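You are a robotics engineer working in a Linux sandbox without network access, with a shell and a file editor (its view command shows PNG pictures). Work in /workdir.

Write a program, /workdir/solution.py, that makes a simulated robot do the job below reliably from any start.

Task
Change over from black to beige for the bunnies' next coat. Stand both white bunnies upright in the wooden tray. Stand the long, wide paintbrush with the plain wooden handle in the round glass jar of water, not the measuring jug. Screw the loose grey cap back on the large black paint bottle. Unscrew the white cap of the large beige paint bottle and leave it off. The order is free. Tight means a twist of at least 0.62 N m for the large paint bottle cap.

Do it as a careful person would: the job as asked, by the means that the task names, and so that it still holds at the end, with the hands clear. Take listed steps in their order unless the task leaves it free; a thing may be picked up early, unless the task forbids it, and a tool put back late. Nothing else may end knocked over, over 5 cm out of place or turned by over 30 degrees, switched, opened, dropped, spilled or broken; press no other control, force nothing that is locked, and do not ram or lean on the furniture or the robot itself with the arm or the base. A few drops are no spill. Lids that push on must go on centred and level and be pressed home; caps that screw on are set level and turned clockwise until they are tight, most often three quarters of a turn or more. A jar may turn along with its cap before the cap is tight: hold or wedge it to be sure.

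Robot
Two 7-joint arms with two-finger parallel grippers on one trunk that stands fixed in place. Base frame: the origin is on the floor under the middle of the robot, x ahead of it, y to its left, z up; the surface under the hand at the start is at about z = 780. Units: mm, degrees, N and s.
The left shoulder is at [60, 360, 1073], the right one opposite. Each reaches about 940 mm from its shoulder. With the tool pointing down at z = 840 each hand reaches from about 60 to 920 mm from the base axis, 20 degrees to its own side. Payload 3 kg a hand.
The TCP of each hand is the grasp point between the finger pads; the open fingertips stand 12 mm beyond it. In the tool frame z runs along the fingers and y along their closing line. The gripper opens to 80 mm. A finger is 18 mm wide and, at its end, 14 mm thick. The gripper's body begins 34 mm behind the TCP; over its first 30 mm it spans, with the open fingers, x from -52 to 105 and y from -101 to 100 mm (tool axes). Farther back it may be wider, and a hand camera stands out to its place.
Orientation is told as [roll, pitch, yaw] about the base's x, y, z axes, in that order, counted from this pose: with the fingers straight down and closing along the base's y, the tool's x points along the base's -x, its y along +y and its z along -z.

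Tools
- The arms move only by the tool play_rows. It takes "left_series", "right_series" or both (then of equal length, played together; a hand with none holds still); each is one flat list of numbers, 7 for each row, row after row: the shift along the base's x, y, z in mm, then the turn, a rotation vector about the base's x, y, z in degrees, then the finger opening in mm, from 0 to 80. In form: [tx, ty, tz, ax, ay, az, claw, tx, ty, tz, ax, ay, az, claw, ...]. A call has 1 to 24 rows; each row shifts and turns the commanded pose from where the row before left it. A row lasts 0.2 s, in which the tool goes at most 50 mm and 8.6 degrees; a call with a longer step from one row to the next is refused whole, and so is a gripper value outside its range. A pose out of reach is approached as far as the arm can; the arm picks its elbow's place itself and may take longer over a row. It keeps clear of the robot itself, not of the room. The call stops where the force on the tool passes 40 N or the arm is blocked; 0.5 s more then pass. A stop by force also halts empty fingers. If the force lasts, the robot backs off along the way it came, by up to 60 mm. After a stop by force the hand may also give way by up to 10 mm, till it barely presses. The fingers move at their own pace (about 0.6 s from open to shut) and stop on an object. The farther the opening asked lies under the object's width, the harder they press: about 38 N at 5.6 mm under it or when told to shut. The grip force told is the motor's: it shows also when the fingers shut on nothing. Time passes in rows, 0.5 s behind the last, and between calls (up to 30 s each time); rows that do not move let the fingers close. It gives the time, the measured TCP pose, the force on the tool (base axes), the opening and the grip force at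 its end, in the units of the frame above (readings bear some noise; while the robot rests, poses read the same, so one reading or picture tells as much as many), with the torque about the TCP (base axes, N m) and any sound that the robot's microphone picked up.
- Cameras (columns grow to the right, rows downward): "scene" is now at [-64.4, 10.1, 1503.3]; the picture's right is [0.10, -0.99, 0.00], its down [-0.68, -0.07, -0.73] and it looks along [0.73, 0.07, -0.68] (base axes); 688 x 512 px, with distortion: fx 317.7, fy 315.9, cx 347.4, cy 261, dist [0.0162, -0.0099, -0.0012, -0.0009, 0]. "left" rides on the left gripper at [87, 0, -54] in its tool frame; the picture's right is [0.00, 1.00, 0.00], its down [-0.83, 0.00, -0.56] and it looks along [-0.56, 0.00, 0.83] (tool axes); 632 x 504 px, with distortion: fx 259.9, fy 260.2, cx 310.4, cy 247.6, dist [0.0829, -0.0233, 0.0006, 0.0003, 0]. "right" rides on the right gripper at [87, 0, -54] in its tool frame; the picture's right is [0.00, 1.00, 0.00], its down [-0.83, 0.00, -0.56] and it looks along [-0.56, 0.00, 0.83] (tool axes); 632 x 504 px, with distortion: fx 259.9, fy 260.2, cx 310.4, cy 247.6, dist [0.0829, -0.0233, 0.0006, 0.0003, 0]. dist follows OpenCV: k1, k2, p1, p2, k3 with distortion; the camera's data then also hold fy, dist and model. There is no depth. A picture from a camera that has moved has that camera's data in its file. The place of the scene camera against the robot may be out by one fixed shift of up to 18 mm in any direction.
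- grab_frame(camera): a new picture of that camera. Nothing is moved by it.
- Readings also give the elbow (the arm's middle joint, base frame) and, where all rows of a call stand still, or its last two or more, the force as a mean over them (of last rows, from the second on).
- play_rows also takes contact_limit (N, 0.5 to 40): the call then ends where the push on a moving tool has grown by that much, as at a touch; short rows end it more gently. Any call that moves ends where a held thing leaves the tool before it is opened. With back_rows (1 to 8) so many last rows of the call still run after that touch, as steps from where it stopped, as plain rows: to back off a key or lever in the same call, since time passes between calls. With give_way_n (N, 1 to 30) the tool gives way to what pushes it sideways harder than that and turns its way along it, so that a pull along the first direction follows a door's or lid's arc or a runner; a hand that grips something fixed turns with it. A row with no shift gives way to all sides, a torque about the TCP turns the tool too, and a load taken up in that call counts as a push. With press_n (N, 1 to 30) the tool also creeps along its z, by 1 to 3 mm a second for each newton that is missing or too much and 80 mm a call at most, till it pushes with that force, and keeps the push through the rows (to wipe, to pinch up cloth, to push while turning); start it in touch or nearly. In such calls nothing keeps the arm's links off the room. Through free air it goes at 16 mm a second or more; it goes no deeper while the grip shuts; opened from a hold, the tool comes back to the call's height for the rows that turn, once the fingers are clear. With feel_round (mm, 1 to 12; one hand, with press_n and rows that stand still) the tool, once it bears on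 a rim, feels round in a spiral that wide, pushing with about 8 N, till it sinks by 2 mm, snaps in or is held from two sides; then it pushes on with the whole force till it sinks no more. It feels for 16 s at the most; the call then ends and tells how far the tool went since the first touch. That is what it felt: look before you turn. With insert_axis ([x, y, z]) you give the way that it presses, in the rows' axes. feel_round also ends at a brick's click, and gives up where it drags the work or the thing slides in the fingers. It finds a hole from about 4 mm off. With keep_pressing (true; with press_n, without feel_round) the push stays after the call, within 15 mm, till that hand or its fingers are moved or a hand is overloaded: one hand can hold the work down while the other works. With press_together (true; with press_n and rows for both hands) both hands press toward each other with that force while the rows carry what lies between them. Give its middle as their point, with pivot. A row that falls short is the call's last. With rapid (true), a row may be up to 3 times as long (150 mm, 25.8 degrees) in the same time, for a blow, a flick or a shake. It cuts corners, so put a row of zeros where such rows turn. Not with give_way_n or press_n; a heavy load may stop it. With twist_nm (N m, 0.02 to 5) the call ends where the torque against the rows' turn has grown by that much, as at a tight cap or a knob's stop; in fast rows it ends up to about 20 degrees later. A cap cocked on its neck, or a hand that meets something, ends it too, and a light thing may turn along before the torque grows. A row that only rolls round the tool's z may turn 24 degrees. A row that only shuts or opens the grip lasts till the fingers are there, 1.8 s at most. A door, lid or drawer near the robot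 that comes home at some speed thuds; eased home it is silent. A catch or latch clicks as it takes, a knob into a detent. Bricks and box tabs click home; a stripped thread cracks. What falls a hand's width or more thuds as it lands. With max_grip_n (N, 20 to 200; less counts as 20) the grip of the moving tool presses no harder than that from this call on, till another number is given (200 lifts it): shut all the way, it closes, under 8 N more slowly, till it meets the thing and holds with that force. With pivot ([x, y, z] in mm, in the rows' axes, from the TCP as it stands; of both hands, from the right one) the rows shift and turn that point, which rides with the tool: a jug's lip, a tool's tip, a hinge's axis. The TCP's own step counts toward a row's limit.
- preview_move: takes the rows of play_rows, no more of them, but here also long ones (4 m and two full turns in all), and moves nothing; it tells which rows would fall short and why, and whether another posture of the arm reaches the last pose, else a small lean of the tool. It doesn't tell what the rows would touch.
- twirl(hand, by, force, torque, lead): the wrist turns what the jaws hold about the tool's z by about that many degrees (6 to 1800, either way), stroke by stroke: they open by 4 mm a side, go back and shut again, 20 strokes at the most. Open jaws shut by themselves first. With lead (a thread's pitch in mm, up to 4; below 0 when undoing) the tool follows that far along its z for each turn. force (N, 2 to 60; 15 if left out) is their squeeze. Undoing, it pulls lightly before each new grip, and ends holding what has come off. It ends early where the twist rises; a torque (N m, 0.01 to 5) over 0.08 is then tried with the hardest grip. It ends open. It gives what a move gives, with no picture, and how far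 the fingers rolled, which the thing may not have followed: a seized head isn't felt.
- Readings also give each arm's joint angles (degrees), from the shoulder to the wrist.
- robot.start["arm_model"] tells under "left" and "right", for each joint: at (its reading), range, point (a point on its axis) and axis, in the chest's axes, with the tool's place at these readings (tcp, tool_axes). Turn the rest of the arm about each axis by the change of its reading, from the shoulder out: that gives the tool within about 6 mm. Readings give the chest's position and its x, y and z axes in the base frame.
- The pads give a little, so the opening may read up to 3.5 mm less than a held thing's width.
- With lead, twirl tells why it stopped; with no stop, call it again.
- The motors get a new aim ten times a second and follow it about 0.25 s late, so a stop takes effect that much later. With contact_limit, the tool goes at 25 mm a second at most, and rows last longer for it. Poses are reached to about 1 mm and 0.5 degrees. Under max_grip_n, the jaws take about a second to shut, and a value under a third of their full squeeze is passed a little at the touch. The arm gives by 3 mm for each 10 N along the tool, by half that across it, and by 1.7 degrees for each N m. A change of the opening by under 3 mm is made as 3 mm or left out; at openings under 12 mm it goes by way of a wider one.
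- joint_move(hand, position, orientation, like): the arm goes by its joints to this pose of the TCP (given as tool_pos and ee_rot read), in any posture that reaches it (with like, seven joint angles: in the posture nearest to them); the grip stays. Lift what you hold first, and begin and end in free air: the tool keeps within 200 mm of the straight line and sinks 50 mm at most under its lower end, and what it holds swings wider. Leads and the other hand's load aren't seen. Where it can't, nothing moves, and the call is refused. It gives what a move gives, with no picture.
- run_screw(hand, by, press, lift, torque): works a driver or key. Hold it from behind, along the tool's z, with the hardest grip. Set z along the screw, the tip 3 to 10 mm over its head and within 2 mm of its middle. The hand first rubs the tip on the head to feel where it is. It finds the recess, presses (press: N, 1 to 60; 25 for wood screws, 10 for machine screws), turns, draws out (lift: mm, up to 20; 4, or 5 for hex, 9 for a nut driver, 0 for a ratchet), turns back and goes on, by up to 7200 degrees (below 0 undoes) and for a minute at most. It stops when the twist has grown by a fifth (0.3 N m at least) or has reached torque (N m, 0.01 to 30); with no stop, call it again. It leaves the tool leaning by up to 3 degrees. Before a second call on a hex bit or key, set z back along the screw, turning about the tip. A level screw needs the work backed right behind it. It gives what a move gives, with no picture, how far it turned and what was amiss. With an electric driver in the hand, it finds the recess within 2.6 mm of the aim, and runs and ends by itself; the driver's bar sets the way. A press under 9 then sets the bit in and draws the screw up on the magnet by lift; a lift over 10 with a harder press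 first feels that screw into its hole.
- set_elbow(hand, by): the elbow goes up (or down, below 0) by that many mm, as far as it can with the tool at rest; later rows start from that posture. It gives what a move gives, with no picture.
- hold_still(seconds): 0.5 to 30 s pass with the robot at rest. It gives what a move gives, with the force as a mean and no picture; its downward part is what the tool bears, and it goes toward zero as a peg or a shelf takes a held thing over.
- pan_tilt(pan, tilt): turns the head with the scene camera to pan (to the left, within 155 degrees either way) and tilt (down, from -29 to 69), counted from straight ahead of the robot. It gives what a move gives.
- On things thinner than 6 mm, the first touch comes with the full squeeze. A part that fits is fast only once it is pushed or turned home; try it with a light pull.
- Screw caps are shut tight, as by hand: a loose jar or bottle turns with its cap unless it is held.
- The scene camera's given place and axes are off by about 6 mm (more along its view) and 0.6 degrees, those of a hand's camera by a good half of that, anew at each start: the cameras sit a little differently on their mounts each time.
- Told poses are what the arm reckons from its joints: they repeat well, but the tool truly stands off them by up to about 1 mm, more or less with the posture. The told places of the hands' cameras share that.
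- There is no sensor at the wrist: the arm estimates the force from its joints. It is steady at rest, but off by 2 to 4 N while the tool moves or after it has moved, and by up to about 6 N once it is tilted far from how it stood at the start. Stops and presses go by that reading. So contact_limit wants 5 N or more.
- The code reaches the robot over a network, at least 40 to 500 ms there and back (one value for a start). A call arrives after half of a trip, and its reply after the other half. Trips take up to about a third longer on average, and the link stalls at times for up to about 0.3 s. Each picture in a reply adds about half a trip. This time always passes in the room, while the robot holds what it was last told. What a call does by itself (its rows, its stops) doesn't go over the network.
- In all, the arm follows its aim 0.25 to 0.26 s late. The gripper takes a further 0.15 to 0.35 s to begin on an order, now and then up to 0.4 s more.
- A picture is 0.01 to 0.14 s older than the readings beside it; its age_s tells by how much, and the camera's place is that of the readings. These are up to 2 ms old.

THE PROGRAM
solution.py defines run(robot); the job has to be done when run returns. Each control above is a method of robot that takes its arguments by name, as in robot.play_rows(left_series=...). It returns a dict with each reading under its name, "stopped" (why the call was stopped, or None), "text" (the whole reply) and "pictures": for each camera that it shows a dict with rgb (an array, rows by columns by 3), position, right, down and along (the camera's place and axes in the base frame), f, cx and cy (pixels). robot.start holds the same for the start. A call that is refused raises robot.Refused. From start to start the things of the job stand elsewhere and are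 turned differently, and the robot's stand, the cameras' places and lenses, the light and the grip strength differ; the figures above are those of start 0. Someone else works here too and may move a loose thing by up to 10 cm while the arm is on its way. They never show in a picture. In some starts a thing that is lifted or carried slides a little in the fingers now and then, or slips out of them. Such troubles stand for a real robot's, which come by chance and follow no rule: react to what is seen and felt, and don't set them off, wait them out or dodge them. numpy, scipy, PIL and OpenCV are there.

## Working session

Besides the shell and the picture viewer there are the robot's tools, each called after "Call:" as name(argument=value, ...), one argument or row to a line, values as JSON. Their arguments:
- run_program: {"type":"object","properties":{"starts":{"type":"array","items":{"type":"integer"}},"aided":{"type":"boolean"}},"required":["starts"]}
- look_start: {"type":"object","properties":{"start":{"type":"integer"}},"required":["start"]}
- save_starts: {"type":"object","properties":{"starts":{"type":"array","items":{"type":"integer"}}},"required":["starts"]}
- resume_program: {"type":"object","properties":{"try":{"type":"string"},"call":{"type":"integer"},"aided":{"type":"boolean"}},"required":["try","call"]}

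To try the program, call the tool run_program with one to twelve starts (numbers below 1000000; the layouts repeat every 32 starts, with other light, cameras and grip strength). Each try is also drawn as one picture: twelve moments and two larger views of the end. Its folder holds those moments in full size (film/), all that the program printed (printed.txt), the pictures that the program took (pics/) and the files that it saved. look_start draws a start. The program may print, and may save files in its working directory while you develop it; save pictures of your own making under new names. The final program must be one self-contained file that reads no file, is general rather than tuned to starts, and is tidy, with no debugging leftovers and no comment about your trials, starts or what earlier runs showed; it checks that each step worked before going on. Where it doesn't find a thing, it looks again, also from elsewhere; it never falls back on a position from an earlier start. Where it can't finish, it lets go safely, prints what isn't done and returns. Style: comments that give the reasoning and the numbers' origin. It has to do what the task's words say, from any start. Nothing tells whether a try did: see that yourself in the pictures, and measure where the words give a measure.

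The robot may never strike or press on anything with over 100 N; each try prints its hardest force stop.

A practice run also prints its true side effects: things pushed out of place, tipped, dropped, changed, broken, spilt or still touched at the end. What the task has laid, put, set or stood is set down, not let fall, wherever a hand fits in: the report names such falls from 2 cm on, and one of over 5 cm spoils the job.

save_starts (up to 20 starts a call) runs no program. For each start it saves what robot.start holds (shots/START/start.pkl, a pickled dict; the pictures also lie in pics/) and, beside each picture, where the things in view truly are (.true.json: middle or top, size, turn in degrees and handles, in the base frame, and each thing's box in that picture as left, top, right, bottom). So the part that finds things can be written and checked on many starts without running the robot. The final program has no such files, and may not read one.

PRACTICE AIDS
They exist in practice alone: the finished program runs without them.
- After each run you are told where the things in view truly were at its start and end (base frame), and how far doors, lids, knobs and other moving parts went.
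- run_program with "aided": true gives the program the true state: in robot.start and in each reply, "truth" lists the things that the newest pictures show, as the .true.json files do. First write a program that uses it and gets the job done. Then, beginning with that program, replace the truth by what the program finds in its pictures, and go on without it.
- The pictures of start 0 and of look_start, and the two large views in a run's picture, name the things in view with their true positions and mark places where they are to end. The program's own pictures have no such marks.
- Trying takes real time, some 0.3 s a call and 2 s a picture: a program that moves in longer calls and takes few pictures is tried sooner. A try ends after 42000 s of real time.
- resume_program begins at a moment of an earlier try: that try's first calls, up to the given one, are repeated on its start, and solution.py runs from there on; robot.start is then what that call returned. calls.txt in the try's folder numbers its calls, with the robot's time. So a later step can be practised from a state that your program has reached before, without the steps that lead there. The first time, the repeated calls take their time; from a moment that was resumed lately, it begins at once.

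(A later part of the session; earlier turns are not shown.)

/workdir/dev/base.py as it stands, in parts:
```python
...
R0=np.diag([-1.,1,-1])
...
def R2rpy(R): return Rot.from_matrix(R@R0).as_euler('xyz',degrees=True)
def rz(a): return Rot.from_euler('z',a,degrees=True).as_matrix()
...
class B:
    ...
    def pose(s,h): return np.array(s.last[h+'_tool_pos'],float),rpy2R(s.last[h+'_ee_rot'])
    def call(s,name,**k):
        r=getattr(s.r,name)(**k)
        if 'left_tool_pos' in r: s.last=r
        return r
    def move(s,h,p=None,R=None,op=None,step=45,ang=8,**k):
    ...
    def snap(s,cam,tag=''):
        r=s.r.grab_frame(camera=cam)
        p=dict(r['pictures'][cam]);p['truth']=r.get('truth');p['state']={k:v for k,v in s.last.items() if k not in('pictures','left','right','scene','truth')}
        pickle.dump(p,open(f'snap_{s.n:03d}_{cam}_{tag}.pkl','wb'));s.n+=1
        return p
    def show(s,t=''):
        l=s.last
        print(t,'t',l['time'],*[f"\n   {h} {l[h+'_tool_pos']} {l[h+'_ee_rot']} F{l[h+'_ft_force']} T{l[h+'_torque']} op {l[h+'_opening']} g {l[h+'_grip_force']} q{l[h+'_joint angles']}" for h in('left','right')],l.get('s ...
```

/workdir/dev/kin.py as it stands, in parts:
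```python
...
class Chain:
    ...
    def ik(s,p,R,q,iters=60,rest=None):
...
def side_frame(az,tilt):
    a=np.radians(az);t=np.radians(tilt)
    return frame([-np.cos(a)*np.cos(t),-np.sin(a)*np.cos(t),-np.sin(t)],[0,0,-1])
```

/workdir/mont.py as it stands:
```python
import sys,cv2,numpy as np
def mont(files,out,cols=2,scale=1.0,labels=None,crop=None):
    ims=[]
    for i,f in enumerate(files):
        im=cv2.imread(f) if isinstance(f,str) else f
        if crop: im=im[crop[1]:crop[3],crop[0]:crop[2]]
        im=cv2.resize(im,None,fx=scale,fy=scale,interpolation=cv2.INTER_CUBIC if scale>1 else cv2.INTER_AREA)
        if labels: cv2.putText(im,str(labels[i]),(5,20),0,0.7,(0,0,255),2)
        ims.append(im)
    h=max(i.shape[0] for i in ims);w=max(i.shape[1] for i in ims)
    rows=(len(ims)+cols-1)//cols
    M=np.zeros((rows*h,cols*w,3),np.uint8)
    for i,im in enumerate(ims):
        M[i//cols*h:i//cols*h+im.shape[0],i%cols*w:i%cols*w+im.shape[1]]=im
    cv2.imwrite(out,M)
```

```bash
cd /workdir; cat > dev/e2.py <<'E'
def things(r,name): return [t for t in r['truth'] if t['name']==name]
def run(robot):
    b=B(robot)
    cap=[t for t in things(robot.start,'large paint bottle cap') if t['centre'][2]>900][0];c=np.array(cap['centre'][:2]);print(cap)
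    az=70;R=side_frame(az,20);u=-np.r_[R[:2,2]/np.linalg.norm(R[:2,2]),0]
    g=np.r_[c,868]+5*u
    b.move('right',[c[0]+30,c[1]-200,1100],rz(az)@R0);b.show()
    ch=Chain(robot.start['arm_model']['left'],np.array(robot.start['chest position']))
    pre=g+40*u+[0,0,200]
    q,ok=ch.ik(pre,R,[[20,10,0,120,70,60,-120]]);print(q,ok)
    r=b.call('joint_move',hand='left',position=list(map(float,pre)),orientation=list(map(float,R2rpy(R))),like=list(map(float,q[0])));b.show('jm')
    b.move('left',g+40*u,R);b.show();b.snap('left')
    b.move('left',g,R,step=10);b.show();b.snap('left')
    b.move('left',op=0);b.show('grip');b.snap('scene')
    b.move('right',[*c,1000],rz(az)@R0);b.show();b.snap('right')
    print(robot.preview_move(right_series=[0,0,-77,0,0,0,80,0,0,0,0,0,45,80,0,0,0,0,0,-90,80])['text'])
    b.move('right',[*c,960],rz(az-45)@R0);b.show();b.snap('right')
    b.move('right',[*c,923],rz(az-45)@R0,step=10);b.show();b.snap('scene')
    for k in range(8):
        b.move('right',op=0);b.show('grip')
        for j in range(3 if k==0 else 1):
            n=3 if k==0 else 9
            r=b.call('play_rows',right_series=[0,0,0.1,0,0,10,0]*n);b.show('turn');print(r['text'].split('\n')[-1])
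        s=b.snap('scene');print([t for t in s['truth'] if 'large' in t['name']])
        z0=b.pose('right')[0]
        r=b.call('play_rows',right_series=[0,0,1.5,0,0,0,0]*2+[0]*21);b.show('pull')
        if r['right_ft_force'][2]>-5:
            print('free');break
        b.move('right',z0)
        b.move('right',op=62)
        b.move('right',[*c,923],rz(az-45)@R0,ang=20)
    b.move('right',[*c,1000],step=10);b.show();b.snap('scene')
E
cat dev/base.py dev/kin.py dev/e2.py > solution.py
```

```text
(no output)
```

Call:
run_program(
  starts=[0],
  aided=true,
)

```text
start 0: the program ran to its end; ended at 74 s after 51 calls; force stops 0; side effects: beige paint is still touched; beige paint/cap is still touched; picture: runs/004_start0/film.png
truly, at the start (base frame, mm): bunny figurine middle [591.0, 127.0, 810.0], turned 90.0 degrees; wooden tray top [360.0, 300.0, 785.0], turned -90.0 degrees; bunny figurine middle [650.0, 68.0, 810.0], turned 91.0 degrees; wide flat paintbrush middle [535.0, -306.0, 785.0], turned 82.0 degrees; rinse jar middle [400.0, -360.0, 828.0], turned -90.0 degrees; large paint bottle middle [577.0, -98.0, 851.0], turned -112.0 degrees; large paint bottle middle [380.0, -10.0, 851.0], turned -90.0 degrees; large paint bottle cap middle [380.0, -10.0, 919.0], turned -90.0 degrees; lower palette sheet middle [627.0, 90.0, 780.0], its own corners [[505.0, 226.0, 783.0], [518.0, -39.0, 781.0], [742.0, -41.0, 780.0], [735.0, 240.0, 786.0]], 100% lying open; upper palette sheet middle [631.0, 83.0, 781.0], its own corners [[504.0, 220.0, 783.0], [535.0, -63.0, 786.0], [749.0, -54.0, 785.0], [734.0, 238.0, 787.0]], 100% lying open; wooden tray middle [360.0, 300.0, 791.0], turned -90.0 degrees; paint cup middle [625.0, -320.0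, 798.0], turned -90.0 degrees; large paint bottle cap middle [420.0, -200.0, 792.0], turned -90.0 degrees; paint cup middle [645.0, -245.0, 798.0], turned -90.0 degrees; banding wheel plate middle [600.0, 445.0, 820.0], turned to 0.0 degrees (shut 0.0, open 360.0); small paint bottle cap middle [810.0, -365.0, 865.0], turned -76.0 degrees
truly, at the end (base frame, mm): bunny figurine middle [591.0, 127.0, 810.0], turned 90.0 degrees; wooden tray top [360.0, 300.0, 785.0], turned -90.0 degrees; bunny figurine middle [650.0, 68.0, 810.0], turned 91.0 degrees; wide flat paintbrush middle [535.0, -306.0, 785.0], turned 82.0 degrees; rinse jar middle [400.0, -360.0, 828.0], turned -90.0 degrees; large paint bottle middle [577.0, -98.0, 851.0], turned -112.0 degrees; large paint bottle middle [380.0, -11.0, 852.0], turned -88.0 degrees; large paint bottle cap middle [379.0, -8.0, 998.0], turned 0.0 degrees; large paint bottle cap middle [420.0, -200.0, 792.0], turned -90.0 degrees; lower palette sheet middle [627.0, 90.0, 780.0], its own corners [[505.0, 226.0, 783.0], [518.0, -39.0, 781.0], [742.0, -41.0, 780.0], [735.0, 240.0, 786.0]], 100% lying open; upper palette sheet middle [631.0, 83.0, 781.0], its own corners [[504.0, 220.0, 783.0], [535.0, -63.0, 786.0], [749.0, -54.0, 785.0], [734.0, 238.0, 787.0]], 100% lying open; wooden tray middle [360.0, 300.0, 791.0], turned -90.0 degrees; paint cup middle [645.0, -245.0, 798.0], turned -90.0 degrees; paint cup middle [625.0, -320.0, 798.0], turned -90.0 degrees
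truly, parts that move: banding wheel plate turns from 0 (shut) to 360 (open) degrees: 0 at the start, 0 to 0 on the way, 0 at the end
', 'centre': [380.0, -9.0, 922.0], 'size': [51.0, 51.0, 24.0], 'yaw': -90.0, 'tilt': 0, 'foot_top_z': [910.0, 934.0]}, {'name': 'large paint bottle cap', 'centre': [420.0, -200.0, 792.0], 'size': [51.0, 51.0, 24.0], 'yaw': -90.0, 'tilt': 0, 'foot_top_z': [780.0, 804.0]}]
pull t 60.6 
   left [381.2, -5.0, 869.1] [0.6, -70.0, -110.6] F[-3.1, 6.5, 5.3] T[0.11, -0.26, -0.03] op 47.3 g 37.8 q[25.6, 19.3, 4.0, 139.5, 90.8, 66.8, -157.6] 
   right [379.7, -9.6, 927.3] [0.3, 0.0, 115.1] F[3.8, -2.8, -7.4] T[-0.17, 0.04, -0.31] op 50.8 g 38.0 q[22.2, 0.8, 25.4, 141.5, -0.4, 38.0, -67.3] None
grip t 67.2 
   left [381.8, -4.6, 868.3] [-0.2, -70.0, -109.8] F[-1.6, 5.7, 3.0] T[0.23, -0.14, 0.08] op 47.2 g 37.4 q[25.6, 19.5, 4.0, 139.4, 90.7, 66.8, -157.3] 
   right [379.4, -9.0, 925.3] [-0.5, 0.2, 25.0] F[2.5, -2.5, -2.9] T[-0.03, 0.33, -0.04] op 50.8 g 38.2 q[23.4, 1.3, 24.3, 141.3, -1.4, 37.9, 23.9] None
turn t 69.7 
   left [381.4, -4.6, 868.4] [0.4, -70.0, -110.4] F[-1.4, 5.8, 2.9] T[0.22, -0.2, -0.04] op 47.2 g 38.1 q[25.6, 19.4, 4.0, 139.5, 90.7, 66.8, -157.5] 
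   right [379.6, -9.2, 925.7] [-0.5, 0.4, 114.9] F[2.4, -3.9, -2.5] T[-0.1, -0.03, -0.08] op 50.8 g 38.7 q[22.3, 0.9, 25.4, 141.9, -1.6, 36.9, -65.9] None
head pan, tilt: [5.8, 43.2]
[{'name': 'large paint bottle', 'centre': [577.0, -98.0, 851.0], 'size': [50.0, 50.0, 143.0], 'yaw': -112.0, 'tilt': 0, 'foot_top_z': [780.0, 923.0]}, {'name': 'large paint bottle', 'centre': [380.0, -10.0, 852.0], 'size': [50.0, 50.0, 143.0], 'yaw': -88.0, 'tilt': 1, 'foot_top_z': [780.0, 924.0]}, {'name': 'large paint bottle cap', 'centre': [379.0, -9.0, 923.0], 'size': [51.0, 51.0, 24.0], 'yaw': 0.0, 'tilt': 1, 'foot_top_z': [910.0, 935.0]}, {'name': 'large paint bottle cap', 'centre': [420.0, -200.0, 792.0], 'size': [51.0, 51.0, 24.0], 'yaw': -90.0, 'tilt': 0, 'foot_top_z': [780.0, 804.0]}]
pull t 71.7 
   left [381.6, -4.8, 868.4] [0.1, -70.0, -110.1] F[-1.3, 5.5, 2.5] T[0.17, -0.16, 0.02] op 47.2 g 37.6 q[25.6, 19.4, 4.0, 139.4, 90.7, 66.8, -157.4] 
   right [379.1, -9.0, 928.4] [-0.5, 0.3, 114.9] F[0.9, -3.8, -2.1] T[-0.06, -0.02, -0.22] op 50.8 g 38.2 q[22.3, 0.6, 25.5, 141.8, -1.2, 37.3, -66.1] None
free
 t 74.0 
   left [382.1, -5.5, 868.4] [-0.4, -69.8, -109.6] F[2.9, 2.4, 2.4] T[0.28, -0.03, -0.15] op 47.2 g 37.7 q[25.7, 19.4, 4.0, 139.3, 90.7, 66.6, -157.1] 
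   right [379.2, -8.4, 1000.8] [-0.5, 0.2, 114.9] F[-0.2, 0.6, -0.5] T[-0.2, -0.06, -0.25] op 50.8 g 38.4 q[22.8, -8.0, 24.8, 138.3, 3.9, 48.8, -70.1] None
```

```bash
cd /workdir; grep -v "^\[{" runs/004_start0/printed.txt | cut -c1-150 | sed 's/ q\[.*//' | head -90; grep -o "cap', 'centre': \[3[^}]*" runs/004_start0/printed.txt; python3 -c "
from mont import *
import cv2
im=cv2.imread('runs/004_start0/film.png');print(im.shape)"
```

```text
{'name': 'large paint bottle cap', 'centre': [380.0, -10.0, 919.0], 'size': [51.0, 51.0, 24.0], 'yaw': -90.0, 'tilt': 0, 'foot_top_z': [907.0, 931.0]}
 t 2.5 
   left [517.0, 172.3, 1124.1] [0.0, 0.0, 0.0] F[0.2, 0.8, -0.1] T[-0.04, 0.01, 0.01] op 80.0 g 0.0
   right [409.3, -209.9, 1100.9] [-0.2, 0.0, 70.2] F[-0.1, -0.4, -2.9] T[0.06, -0.03, -0.13] op 80.0 g 0.1
[[  22.72016358   -9.93026358    0.21407317  143.51369809   77.1464115
    74.33004947 -131.28944746]] [ True]
jm t 7.0 
   left [395.3, 32.7, 1068.0] [-0.5, -69.9, -109.5] F[3.0, 3.3, 2.8] T[0.38, 0.01, -0.1] op 80.0 g 0.1
   right [409.8, -210.0, 1100.2] [-0.2, 0.0, 70.0] F[-0.9, -1.5, -1.3] T[0.02, -0.03, -0.25] op 80.0 g 0.1
 t 8.9 
   left [394.9, 31.9, 867.8] [0.8, -70.1, -110.8] F[2.0, 3.0, 2.5] T[0.36, 0.0, 0.14] op 80.0 g 0.0
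   right [409.9, -210.3, 1100.2] [-0.2, 0.0, 70.0] F[-1.0, -1.7, -2.0] T[-0.08, 0.07, -0.13] op 80.0 g 0.0
 t 10.7 
   left [382.3, -5.7, 867.9] [0.7, -70.1, -110.6] F[2.9, 4.4, 3.5] T[0.35, 0.04, 0.02] op 80.0 g 0.0
   right [409.8, -210.0, 1100.2] [-0.2, 0.0, 70.0] F[-1.3, -1.5, -1.8] T[-0.1, 0.05, -0.14] op 80.0 g 0.0
grip t 13.1 
   left [382.2, -5.7, 868.3] [-0.2, -69.9, -109.7] F[3.1, 3.0, 3.0] T[0.32, -0.03, -0.11] op 47.3 g 37.8
   right [409.8, -210.0, 1100.2] [-0.2, 0.0, 70.0] F[-1.1, -1.6, -1.9] T[-0.1, 0.06, -0.14] op 80.0 g 0.2
 t 15.3 
   left [382.1, -5.8, 868.4] [-0.1, -69.9, -109.8] F[2.5, 1.6, 3.1] T[0.35, -0.04, -0.1] op 47.3 g 37.7
   right [379.6, -9.9, 1000.1] [0.0, 0.1, 69.9] F[-0.2, -1.3, 0.0] T[0.11, -0.08, -0.11] op 80.0 g 0.0
every row is in reach
 t 17.6 
   left [382.1, -5.7, 868.3] [-0.2, -70.0, -109.8] F[2.6, 2.2, 3.0] T[0.34, -0.02, -0.1] op 47.3 g 37.9
   right [380.6, -10.0, 960.4] [0.0, 0.0, 24.8] F[-1.0, -0.1, -1.8] T[-0.05, -0.1, 0.04] op 80.0 g 0.1
 t 19.4 
   left [382.1, -5.7, 868.3] [-0.2, -70.0, -109.8] F[2.6, 2.2, 3.4] T[0.35, -0.02, -0.1] op 47.3 g 37.3
   right [379.2, -10.0, 922.4] [0.0, 0.1, 25.0] F[-0.6, -0.7, -1.9] T[0.09, -0.12, -0.09] op 80.0 g 0.1
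grip t 21.8 
   left [382.1, -5.6, 868.2] [-0.2, -69.9, -109.8] F[1.0, 2.9, 3.1] T[0.37, -0.15, 0.05] op 47.3 g 37.8
   right [379.6, -10.2, 922.6] [0.0, 0.0, 25.5] F[-1.0, -0.9, -1.8] T[0.06, -0.14, -0.19] op 50.8 g 37.7
turn t 23.1 
   left [381.9, -5.7, 868.3] [-0.1, -69.9, -109.9] F[0.3, 3.0, 1.6] T[0.23, -0.14, 0.07] op 47.3 g 37.6
   right [379.9, -10.7, 922.9] [0.0, 0.0, 55.5] F[0.1, -2.2, -2.3] T[0.0, -0.09, -0.1] op 50.8 g 37.6
head pan, tilt: [5.8, 43.2]
turn t 24.4 
   left [381.8, -5.5, 868.3] [-0.1, -69.9, -109.8] F[-0.4, 4.9, 2.2] T[0.23, -0.13, 0.07] op 47.3 g 38.1
   right [380.2, -10.6, 923.2] [0.0, 0.0, 85.3] F[1.0, -1.7, -1.0] T[-0.06, -0.09, -0.17] op 50.8 g 38.4
head pan, tilt: [5.8, 43.2]
turn t 25.9 
   left [381.8, -5.1, 868.6] [-0.4, -70.1, -109.5] F[-0.7, 4.2, 3.4] T[0.2, -0.12, -0.03] op 47.3 g 38.1
   right [380.5, -10.2, 923.5] [0.2, 0.1, 115.4] F[3.6, -3.5, -2.8] T[-0.01, -0.01, -0.18] op 50.8 g 38.4
head pan, tilt: [5.8, 43.2]
pull t 27.9 
   left [381.2, -5.7, 869.4] [0.0, -70.1, -110.0] F[-2.8, 4.4, 6.3] T[0.24, -0.13, 0.01] op 47.3 g 37.2
   right [380.0, -10.7, 924.7] [0.1, 0.1, 115.4] F[5.9, -3.1, -6.4] T[0.07, -0.09, -0.27] op 50.8 g 37.9
grip t 34.1 
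   left [381.7, -5.4, 868.5] [0.2, -69.9, -110.2] F[-0.9, 3.2, 2.4] T[0.26, -0.25, 0.06] op 47.3 g 38.3
   right [379.6, -9.9, 925.1] [-0.1, -0.1, 24.6] F[2.8, -1.8, -1.7] T[0.07, 0.1, -0.14] op 50.8 g 37.8
turn t 36.6 
   left [381.6, -4.9, 868.5] [0.1, -70.0, -110.0] F[-0.5, 5.4, 1.8] T[0.1, -0.13, -0.02] op 47.3 g 37.6
   right [380.0, -9.4, 925.8] [0.1, 0.1, 115.2] F[2.3, -2.8, -2.8] T[-0.21, 0.02, -0.29] op 50.8 g 38.0
head pan, tilt: [5.8, 43.2]
pull t 38.5 
   left [381.5, -5.4, 869.0] [0.4, -70.0, -110.4] F[-1.3, 4.7, 4.0] T[0.09, -0.17, -0.08] op 47.3 g 38.0
   right [380.0, -9.9, 926.8] [0.1, 0.1, 115.2] F[2.9, -3.3, -6.4] T[-0.18, -0.04, -0.27] op 50.8 g 37.9
grip t 45.0 
   left [381.8, -4.8, 868.3] [0.0, -70.0, -109.8] F[0.4, 5.5, 3.4] T[0.19, -0.14, -0.02] op 47.3 g 37.7
   right [379.8, -9.4, 925.0] [-0.1, -0.1, 24.7] F[2.2, -4.2, -1.9] T[0.07, 0.19, -0.27] op 50.9 g 37.4
turn t 47.5 
   left [381.2, -4.7, 868.3] [0.2, -69.8, -110.2] F[-1.5, 4.9, 4.2] T[0.52, -0.35, -0.04] op 47.3 g 38.1
   right [379.7, -9.8, 925.8] [-0.1, 0.0, 114.2] F[5.5, -4.5, -2.2] T[-0.1, 0.3, -0.15] op 50.9 g 38.3
head pan, tilt: [5.8, 43.2]
pull t 49.5 
   left [381.0, -4.9, 869.4] [0.6, -70.0, -110.6] F[-3.1, 6.4, 6.3] T[0.23, -0.25, -0.02] op 47.3 g 37.6
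   right [379.7, -10.0, 926.8] [-0.1, 0.0, 114.2] F[5.8, -3.8, -7.2] T[-0.11, 0.19, -0.19] op 50.9 g 37.8
grip t 56.0 
   left [381.9, -4.7, 868.4] [0.3, -69.9, -110.3] F[0.2, 6.2, 3.3] T[0.17, -0.24, -0.07] op 47.2 g 37.6
   right [379.3, -9.1, 926.1] [0.0, 0.1, 25.2] F[1.7, -2.8, -0.6] T[-0.27, 0.09, -0.07] op 50.8 g 37.6
turn t 58.5 
   left [381.5, -4.4, 868.3] [0.3, -69.8, -110.2] F[-0.1, 8.2, 3.2] T[0.03, -0.18, -0.05] op 47.2 g 37.7
   right [380.2, -9.3, 926.6] [0.3, 0.1, 115.1] F[1.6, -8.2, 2.1] T[-0.07, -0.05, -0.38] op 50.8 g 38.4
head pan, tilt: [5.8, 43.2]
pull t 60.6 
   left [381.2, -5.0, 869.1] [0.6, -70.0, -110.6] F[-3.1, 6.5, 5.3] T[0.11, -0.26, -0.03] op 47.3 g 37.8
   right [379.7, -9.6, 927.3] [0.3, 0.0, 115.1] F[3.8, -2.8, -7.4] T[-0.17, 0.04, -0.31] op 50.8 g 38.0
grip t 67.2 
   left [381.8, -4.6, 868.3] [-0.2, -70.0, -109.8] F[-1.6, 5.7, 3.0] T[0.23, -0.14, 0.08] op 47.2 g 37.4
   right [379.4, -9.0, 925.3] [-0.5, 0.2, 25.0] F[2.5, -2.5, -2.9] T[-0.03, 0.33, -0.04] op 50.8 g 38.2
turn t 69.7 
   left [381.4, -4.6, 868.4] [0.4, -70.0, -110.4] F[-1.4, 5.8, 2.9] T[0.22, -0.2, -0.04] op 47.2 g 38.1
   right [379.6, -9.2, 925.7] [-0.5, 0.4, 114.9] F[2.4, -3.9, -2.5] T[-0.1, -0.03, -0.08] op 50.8 g 38.7
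head pan, tilt: [5.8, 43.2]
pull t 71.7 
   left [381.6, -4.8, 868.4] [0.1, -70.0, -110.1] F[-1.3, 5.5, 2.5] T[0.17, -0.16, 0.02] op 47.2 g 37.6
   right [379.1, -9.0, 928.4] [-0.5, 0.3, 114.9] F[0.9, -3.8, -2.1] T[-0.06, -0.02, -0.22] op 50.8 g 38.2
free
 t 74.0 
   left [382.1, -5.5, 868.4] [-0.4, -69.8, -109.6] F[2.9, 2.4, 2.4] T[0.28, -0.03, -0.15] op 47.2 g 37.7
   right [379.2, -8.4, 1000.8] [-0.5, 0.2, 114.9] F[-0.2, 0.6, -0.5] T[-0.2, -0.06, -0.25] op 50.8 g 38.4
cap', 'centre': [380.0, -10.0, 919.0], 'size': [51.0, 51.0, 24.0], 'yaw': -90.0, 'tilt': 0, 'foot_top_z': [907.0, 931.0]
cap', 'centre': [380.0, -10.0, 920.0], 'size': [51.0, 51.0, 24.0], 'yaw': 0.0, 'tilt': 0, 'foot_top_z': [908.0, 932.0]
cap', 'centre': [380.0, -10.0, 921.0], 'size': [51.0, 51.0, 24.0], 'yaw': 91.0, 'tilt': 0, 'foot_top_z': [908.0, 933.0]
cap', 'centre': [379.0, -9.0, 921.0], 'size': [51.0, 51.0, 24.0], 'yaw': -180.0, 'tilt': 0, 'foot_top_z': [909.0, 933.0]
cap', 'centre': [380.0, -9.0, 922.0], 'size': [51.0, 51.0, 24.0], 'yaw': -90.0, 'tilt': 0, 'foot_top_z': [910.0, 934.0]
cap', 'centre': [379.0, -9.0, 923.0], 'size': [51.0, 51.0, 24.0], 'yaw': 0.0, 'tilt': 1, 'foot_top_z': [910.0, 935.0]
(1000, 1280, 3)
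```

View /workdir/runs/004_start0/film.png

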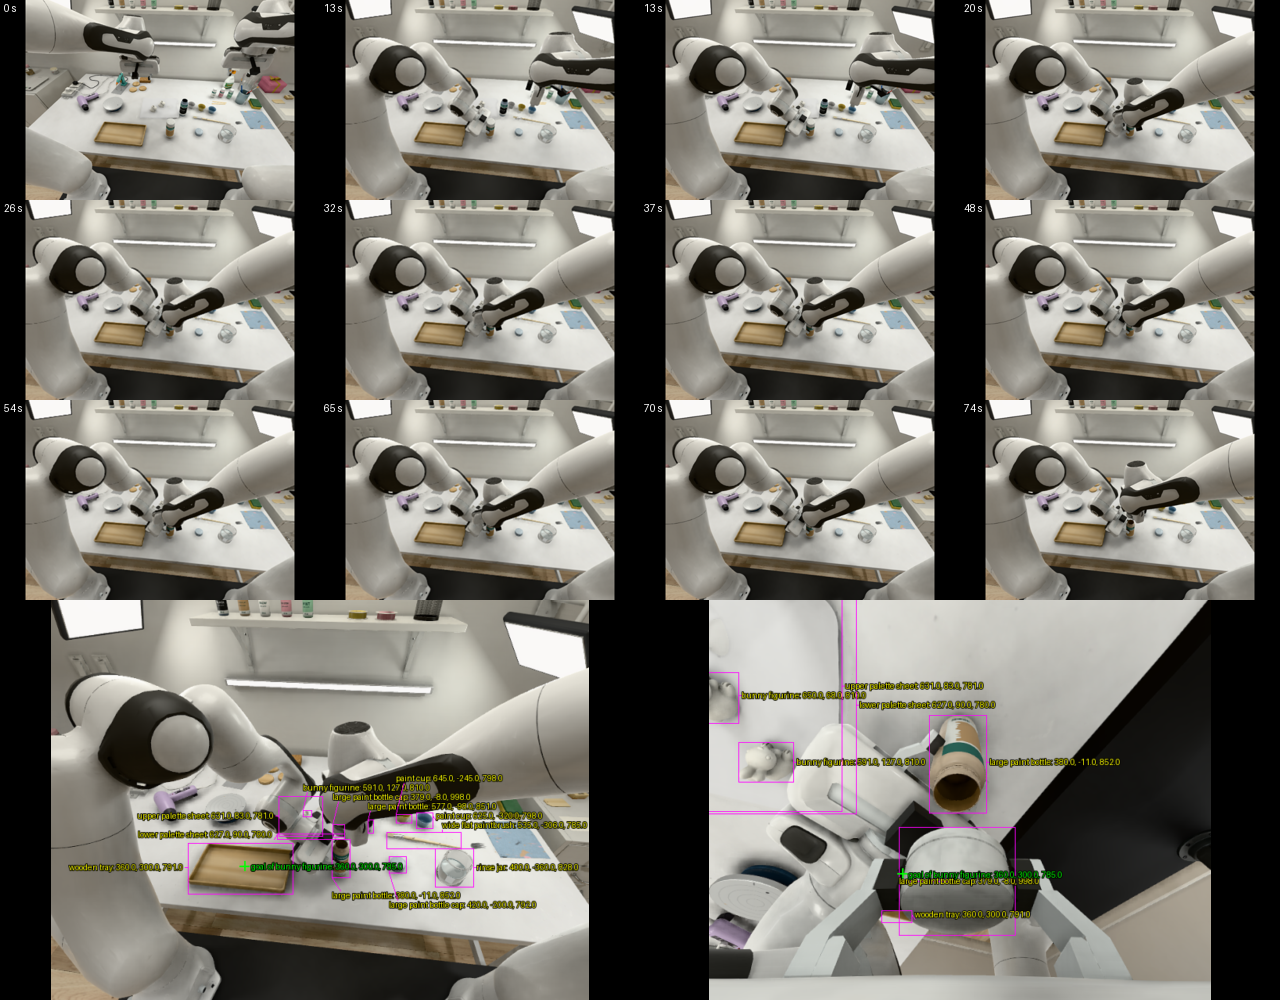

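```bash
cd /workdir; cat >> dev/kin.py <<'E'
def things(r,name): return [t for t in r['truth'] if t['name']==name]
def look_pose(target,dist,az,el):
    """tool pose so that the camera, at azimuth az and elevation el from target, looks at it; fingers below in the picture"""
    a=np.radians(az);e=np.radians(el)
    u=np.array([np.cos(a)*np.cos(e),np.sin(a)*np.cos(e),np.sin(e)]);C=np.array(target)+dist*u
    along=-u;right=np.array([np.sin(a),-np.cos(a),0]);down=np.cross(along,right)
    M=np.array([[0,1,0],[-.83,0,-.56],[-.56,0,.83]]);M[1:]/=np.linalg.norm(M[1])
    R=np.array([right,down,along]).T@M
    return C-R@[87,0,-54],R
E
cat > dev/e3.py <<'E'
def run(robot):
    b=B(robot)
    def sh(t): print(t,b.last['time'],b.last['left_tool_pos'],b.last['left_ee_rot'],b.last['left_ft_force'],b.last['left_opening'],b.last['left_grip_force'],b.last['stopped'])
    b.move('left',[560,150,1000]);sh('goto')
    b.call('hold_still',seconds=1);sh('still')
    for d in [1,1,1,-1,-1,-1,0.3,0.3,0.3,0,0,-5,0]:
        b.call('play_rows',left_series=[d,d,d,0,0,d/2,80]);sh(d)
    t=things(robot.start,'bunny figurine')[0];c=np.array(t['centre']);print(t)
    R=rz(t['yaw']-180)@R0
    b.move('left',[c[0],c[1],900],R);sh('over');b.snap('left')
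    b.move('left',[c[0],c[1],850],R);sh('over');b.snap('left')
    b.move('left',[c[0],c[1],808],R,contact_limit=8);sh('down');b.snap('left')
    r=b.move('left',op=0,max_grip_n=20);sh('grip');print(r['text']);b.snap('left')
    b.move('left',[c[0],c[1],860],R);sh('up');s=b.snap('left');print(things(s,'bunny figurine'))
    b.move('left',[360,300,860],R);sh('up');s=b.snap('left');print(things(s,'bunny figurine'))
    b.move('left',[360,300,820],R);sh('up')
    r=b.move('left',[360,300,805],R,step=3,contact_limit=6);sh('touch');print(r['text'])
    b.move('left',op=80);sh('open')
    b.move('left',[360,300,900],R);sh('up');s=b.snap('left');print(things(s,'bunny figurine'))
    c=np.array(things(s,'bunny figurine')[0]['centre'])
    b.move('right',[500,-450,1150])
    for az,el in [(90,90),(90,60),(90,45),(135,45),(180,45),(180,70),(225,45),(270,45),(270,70),(180,90),(90,70),(45,45),(0,45),(0,70),(-45,45),(90,90)]:
        p,R=look_pose(c,190,az,el)
        p0,Ra=b.pose('left')
        b.move('left',p,R);sh((az,el,p.round()));b.snap('left',f'b{az}_{el}')
E
cat dev/base.py dev/kin.py dev/e3.py > solution.py; python3 - <<'E'
exec(open('/workdir/dev/base.py').read());exec(open('/workdir/dev/kin.py').read())
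for az,el in [(180,90),(180,56),(180,45),(90,45)]:
    p,R=look_pose([0,0,0],190,az,el);print(p.round(),R2rpy(R).round(),np.linalg.det(R))
E
```

```text
[42. -0. 97.] [-0. 34. -0.] 1.0
[-19.   0. 104.] [ 0.  0. -0.] 0.9999999999999999
[-39.   0.  98.] [  0. -11.  -0.] 1.0
[ 0. 39. 98.] [  0. -11. -90.] 1.0
```

Call:
run_program(
  starts=[0],
  aided=true,
)

```text
start 0: the program ran to its end; ended at 76 s after 65 calls; force stops 0; side effects: none; picture: runs/005_start0/film.png
truly, at the start (base frame, mm): bunny figurine middle [591.0, 127.0, 810.0], turned 90.0 degrees; wooden tray top [360.0, 300.0, 785.0], turned -90.0 degrees; bunny figurine middle [650.0, 68.0, 810.0], turned 91.0 degrees; wide flat paintbrush middle [535.0, -306.0, 785.0], turned 82.0 degrees; rinse jar middle [400.0, -360.0, 828.0], turned -90.0 degrees; large paint bottle middle [577.0, -98.0, 851.0], turned -112.0 degrees; large paint bottle middle [380.0, -10.0, 851.0], turned -90.0 degrees; large paint bottle cap middle [380.0, -10.0, 919.0], turned -90.0 degrees; lower palette sheet middle [627.0, 90.0, 780.0], its own corners [[505.0, 226.0, 783.0], [518.0, -39.0, 781.0], [742.0, -41.0, 780.0], [735.0, 240.0, 786.0]], 100% lying open; upper palette sheet middle [631.0, 83.0, 781.0], its own corners [[504.0, 220.0, 783.0], [535.0, -63.0, 786.0], [749.0, -54.0, 785.0], [734.0, 238.0, 787.0]], 100% lying open; wooden tray middle [360.0, 300.0, 791.0], turned -90.0 degrees; paint cup middle [625.0, -320.0, 798.0], turned -90.0 degrees; large paint bottle cap middle [420.0, -200.0, 792.0], turned -90.0 degrees; paint cup middle [645.0, -245.0, 798.0], turned -90.0 degrees; banding wheel plate middle [600.0, 445.0, 820.0], turned to 0.0 degrees (shut 0.0, open 360.0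); small paint bottle cap middle [810.0, -365.0, 865.0], turned -76.0 degrees
truly, at the end (base frame, mm): bunny figurine middle [362.0, 300.0, 815.0], turned 89.0 degrees; wooden tray top [360.0, 300.0, 785.0], turned -90.0 degrees; bunny figurine middle [650.0, 68.0, 810.0], turned 91.0 degrees; wide flat paintbrush middle [535.0, -306.0, 785.0], turned 82.0 degrees; rinse jar middle [400.0, -360.0, 828.0], turned -90.0 degrees; large paint bottle middle [577.0, -98.0, 851.0], turned -112.0 degrees; large paint bottle middle [380.0, -10.0, 851.0], turned -90.0 degrees; wooden tray middle [360.0, 300.0, 791.0], turned -90.0 degrees; large paint bottle cap middle [380.0, -10.0, 919.0], turned -90.0 degrees; banding wheel plate middle [600.0, 445.0, 820.0], turned to 0.0 degrees (shut 0.0, open 360.0); banding wheel middle [600.0, 445.0, 797.0], turned -90.0 degrees; lower palette sheet middle [627.0, 90.0, 780.0], its own corners [[505.0, 226.0, 783.0], [518.0, -39.0, 781.0], [742.0, -41.0, 780.0], [735.0, 240.0, 786.0]], 100% lying open; upper palette sheet middle [631.0, 83.0, 781.0], its own corners [[504.0, 220.0, 783.0], [535.0, -63.0, 786.0], [749.0, -54.0, 785.0], [734.0, 238.0, 787.0]], 100% lying open; fine paintbrush middle [753.0, -579.0, 862.0], turned 153.0 degrees; paint cup middle [625.0, -320.0, 798.0], turned -90.0 degrees; medium flat paintbrush middle [789.0, -566.0, 875.0], turned 23.0 degrees
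truly, parts that move: banding wheel plate turns from 0 (shut) to 360 (open) degrees: 0 at the start, 0 to 0 on the way, 0 at the end
-0.0001], [-0.0001, 0.0001, 1.0]]
head pan, tilt: [5.8, 43.2]
stopped in row 2 (left hand): the force on the tool changed by as much as was asked; the commanded pose now lies on the row's line, as far along as the tool got
open 34.1 [360.3, 299.4, 821.1] [-0.4, 0.2, -89.9] [-0.2, 0.6, -0.3] 79.6 0.1 None
up 35.2 [360.1, 300.5, 899.9] [0.2, -0.3, -89.8] [-0.5, 0.5, -0.9] 79.6 0.2 None
[{'name': 'bunny figurine', 'centre': [362.0, 300.0, 815.0], 'size': [58.0, 37.0, 59.0], 'yaw': 89.0, 'tilt': 0, 'foot_top_z': [785.0, 844.0]}, {'name': 'bunny figurine', 'centre': [650.0, 68.0, 810.0], 'size': [58.0, 37.0, 59.0], 'yaw': 91.0, 'tilt': 0, 'foot_top_z': [780.0, 840.0]}]
(90, 90, array([362., 258., 912.])) 39.3 [362.5, 257.7, 911.1] [0.0, 34.4, -90.0] [0.1, -0.2, 1.8] 79.6 0.1 None
(90, 60, array([362., 312., 920.])) 41.1 [362.1, 311.8, 919.8] [0.2, 3.6, -90.0] [0.1, -0.4, -1.5] 79.6 0.1 None
(90, 45, array([362., 339., 913.])) 42.5 [361.6, 339.3, 912.2] [-0.1, -10.8, -90.3] [-0.2, 0.3, 1.8] 79.6 0.1 None
(135, 45, array([335., 327., 913.])) 45.1 [339.9, 329.5, 913.8] [0.1, -10.7, -50.8] [0.1, 1.9, 0.5] 79.6 0.0 None
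(180, 45, array([323., 300., 913.])) 46.3 [340.4, 326.1, 913.9] [-0.4, -10.4, -47.4] [1.3, 0.4, 1.0] 79.6 0.1 None
(180, 70, array([368., 300., 920.])) 48.7 [369.0, 300.5, 920.4] [0.2, 13.8, 0.3] [-0.5, 0.7, 0.1] 79.6 0.1 None
(225, 45, array([335., 273., 913.])) 51.1 [334.8, 272.8, 913.5] [-0.3, -11.0, 44.9] [-0.2, 1.4, 0.9] 79.6 0.0 None
(270, 45, array([362., 261., 913.])) 53.3 [361.3, 260.9, 912.3] [0.2, -11.3, 90.2] [-0.7, 0.4, -0.1] 79.6 0.1 None
(270, 70, array([362., 306., 920.])) 55.1 [362.1, 306.8, 920.0] [-0.3, 14.3, 89.6] [0.1, 0.3, -0.2] 79.6 0.0 None
(180, 90, array([404., 300., 912.])) 58.5 [404.8, 299.4, 911.8] [0.2, 34.1, -0.4] [-1.6, 1.7, -0.7] 79.6 0.1 None
(90, 70, array([362., 294., 920.])) 61.9 [360.5, 294.3, 919.6] [0.0, 13.7, -89.7] [0.4, -1.6, 0.6] 79.6 0.0 None
(45, 45, array([389., 327., 913.])) 64.2 [389.0, 327.2, 912.5] [-0.1, -10.9, -135.1] [-2.2, -0.1, 1.0] 79.6 0.0 None
(0, 45, array([401., 300., 913.])) 66.4 [401.1, 299.2, 913.4] [-0.2, -10.9, -179.7] [-1.1, 3.1, -1.4] 79.6 0.1 None
(0, 70, array([356., 300., 920.])) 68.4 [361.0, 300.8, 919.6] [0.0, 11.2, -179.9] [0.3, 2.7, 0.5] 79.6 0.0 None
(-45, 45, array([389., 273., 913.])) 70.8 [388.6, 271.6, 912.4] [0.0, -11.0, 134.5] [-1.7, -0.1, -0.4] 79.6 0.1 None
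(90, 90, array([362., 258., 912.])) 75.5 [361.8, 257.8, 912.9] [0.6, 33.9, -89.5] [0.8, 0.0, 2.2] 79.6 0.0 None
```

```bash
cd /workdir; grep -v "^left_\|^right_\|^chest\|^head" runs/005_start0/printed.txt | cut -c1-190 | head -32; python3 -c "
from mont import *
import glob,pickle
fs=sorted(glob.glob('runs/005_start0/snap*_b*.pkl'))
mont([pickle.load(open(f,'rb'))['rgb'][...,::-1] for f in fs],'v/m0.png',cols=6,scale=2,crop=(235,170,385,320),labels=[f.split('_b')[1][:-4] for f in fs])
fs=sorted(glob.glob('runs/005_start0/snap*.pkl'))[:6]
mont([pickle.load(open(f,'rb'))['rgb'][...,::-1] for f in fs],'v/m1.png',cols=3)
"
```

```text
goto 1.2 [559.8, 150.0, 1000.4] [0.1, 0.1, 0.0] [-0.2, 0.6, -0.3] 80.0 0.1 None
still 3.1 [559.9, 150.1, 1000.0] [0.0, 0.0, 0.0] [-0.3, 0.9, -0.2] 80.0 0.1 None
1 4.0 [560.9, 151.5, 1000.8] [0.0, 0.0, 0.5] [-0.4, -0.4, 0.4] 80.0 0.1 None
1 4.9 [562.0, 151.6, 1002.0] [0.0, 0.0, 1.0] [-0.3, -1.0, -0.8] 80.0 0.2 None
1 5.8 [562.7, 152.6, 1003.0] [0.0, 0.0, 1.5] [-0.6, -1.3, -1.3] 80.0 0.1 None
-1 6.7 [561.9, 151.4, 1001.7] [0.0, 0.0, 1.0] [0.5, 0.4, -0.1] 80.0 0.1 None
-1 7.5 [560.9, 150.1, 1000.8] [0.0, 0.0, 0.5] [-0.6, 0.7, 0.1] 80.0 0.1 None
-1 8.4 [560.0, 150.5, 999.9] [0.0, 0.0, 0.0] [0.6, 1.2, 1.0] 80.0 0.0 None
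0.3 9.3 [560.2, 150.5, 1000.0] [0.0, 0.0, 0.0] [0.6, 1.3, 1.0] 80.0 0.1 None
0.3 10.2 [560.7, 150.6, 1000.3] [0.0, 0.0, 0.0] [0.6, 0.5, -0.2] 80.0 0.0 None
0.3 11.1 [560.6, 150.4, 1000.4] [0.0, 0.0, 0.5] [-0.4, 1.4, -0.2] 80.0 0.1 None
0 12.0 [560.6, 150.4, 1000.4] [0.0, 0.0, 0.5] [-0.5, 1.5, -0.1] 80.0 0.0 None
0 12.9 [560.6, 150.4, 1000.4] [0.0, 0.0, 0.5] [-0.5, 1.4, -0.1] 80.0 0.1 None
-5 13.9 [555.8, 145.7, 996.2] [0.0, 0.0, -1.9] [0.5, 1.4, 0.0] 80.0 0.0 None
0 14.8 [556.0, 145.8, 996.4] [0.0, 0.0, -1.8] [0.5, 1.2, 0.0] 80.0 0.1 None
{'name': 'bunny figurine', 'centre': [591.0, 127.0, 810.0], 'size': [58.0, 37.0, 59.0], 'yaw': 90.0, 'tilt': 0, 'foot_top_z': [780.0, 840.0]}
over 17.9 [590.6, 125.8, 899.7] [0.2, 0.2, -90.5] [0.1, 0.7, 1.0] 80.0 0.1 None
over 19.3 [591.0, 127.8, 850.8] [-0.1, -0.3, -89.8] [-1.0, 1.1, 0.9] 80.0 0.1 None
down 21.9 [591.0, 127.0, 807.5] [-0.1, 0.2, -89.8] [0.8, 0.6, -0.8] 80.0 0.1 None
grip 25.5 [591.0, 127.0, 807.6] [-0.1, 0.2, -89.8] [1.0, 0.6, -0.9] 30.4 18.0 None
time: 25.5
left joints allow a turn about the tool's z of: [180.0, -220.0]
up 26.9 [591.2, 127.1, 859.3] [0.0, 0.1, -90.3] [-0.4, 0.6, 0.5] 30.4 18.8 None
[{'name': 'bunny figurine', 'centre': [592.0, 127.0, 862.0], 'size': [58.0, 37.0, 59.0], 'yaw': 89.0, 'tilt': 0, 'foot_top_z': [832.0, 892.0]}, {'name': 'bunny figurine', 'centre': [650.0, 6
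up 29.9 [359.9, 300.0, 860.6] [0.3, -0.3, -90.0] [1.5, -1.3, -0.7] 25.0 17.9 None
[{'name': 'bunny figurine', 'centre': [360.0, 301.0, 854.0], 'size': [58.0, 37.0, 59.0], 'yaw': 89.0, 'tilt': 10, 'foot_top_z': [819.0, 888.0]}, {'name': 'bunny figurine', 'centre': [650.0, 
up 31.3 [360.4, 299.5, 821.1] [-0.4, 0.1, -90.1] [1.1, 0.6, 1.5] 25.0 17.4 None
STOP stopped in row 2 (left hand): the force on the tool changed by as much as was asked; the commanded pose now lies on the row's line, as far along as the tool got
touch 32.4 [360.2, 299.5, 821.1] [-0.3, 0.1, -90.0] [-0.7, 1.3, 0.8] 24.9 17.5 stopped in row 2 (left hand): the force on the tool changed by as much as was asked; the commanded pose now lie
time: 32.4
left joints allow a turn about the tool's z of: [130.0, -200.0]
stopped in row 2 (left hand): the force on the tool changed by as much as was asked; the commanded pose now lies on the row's line, as far along as the tool got
```

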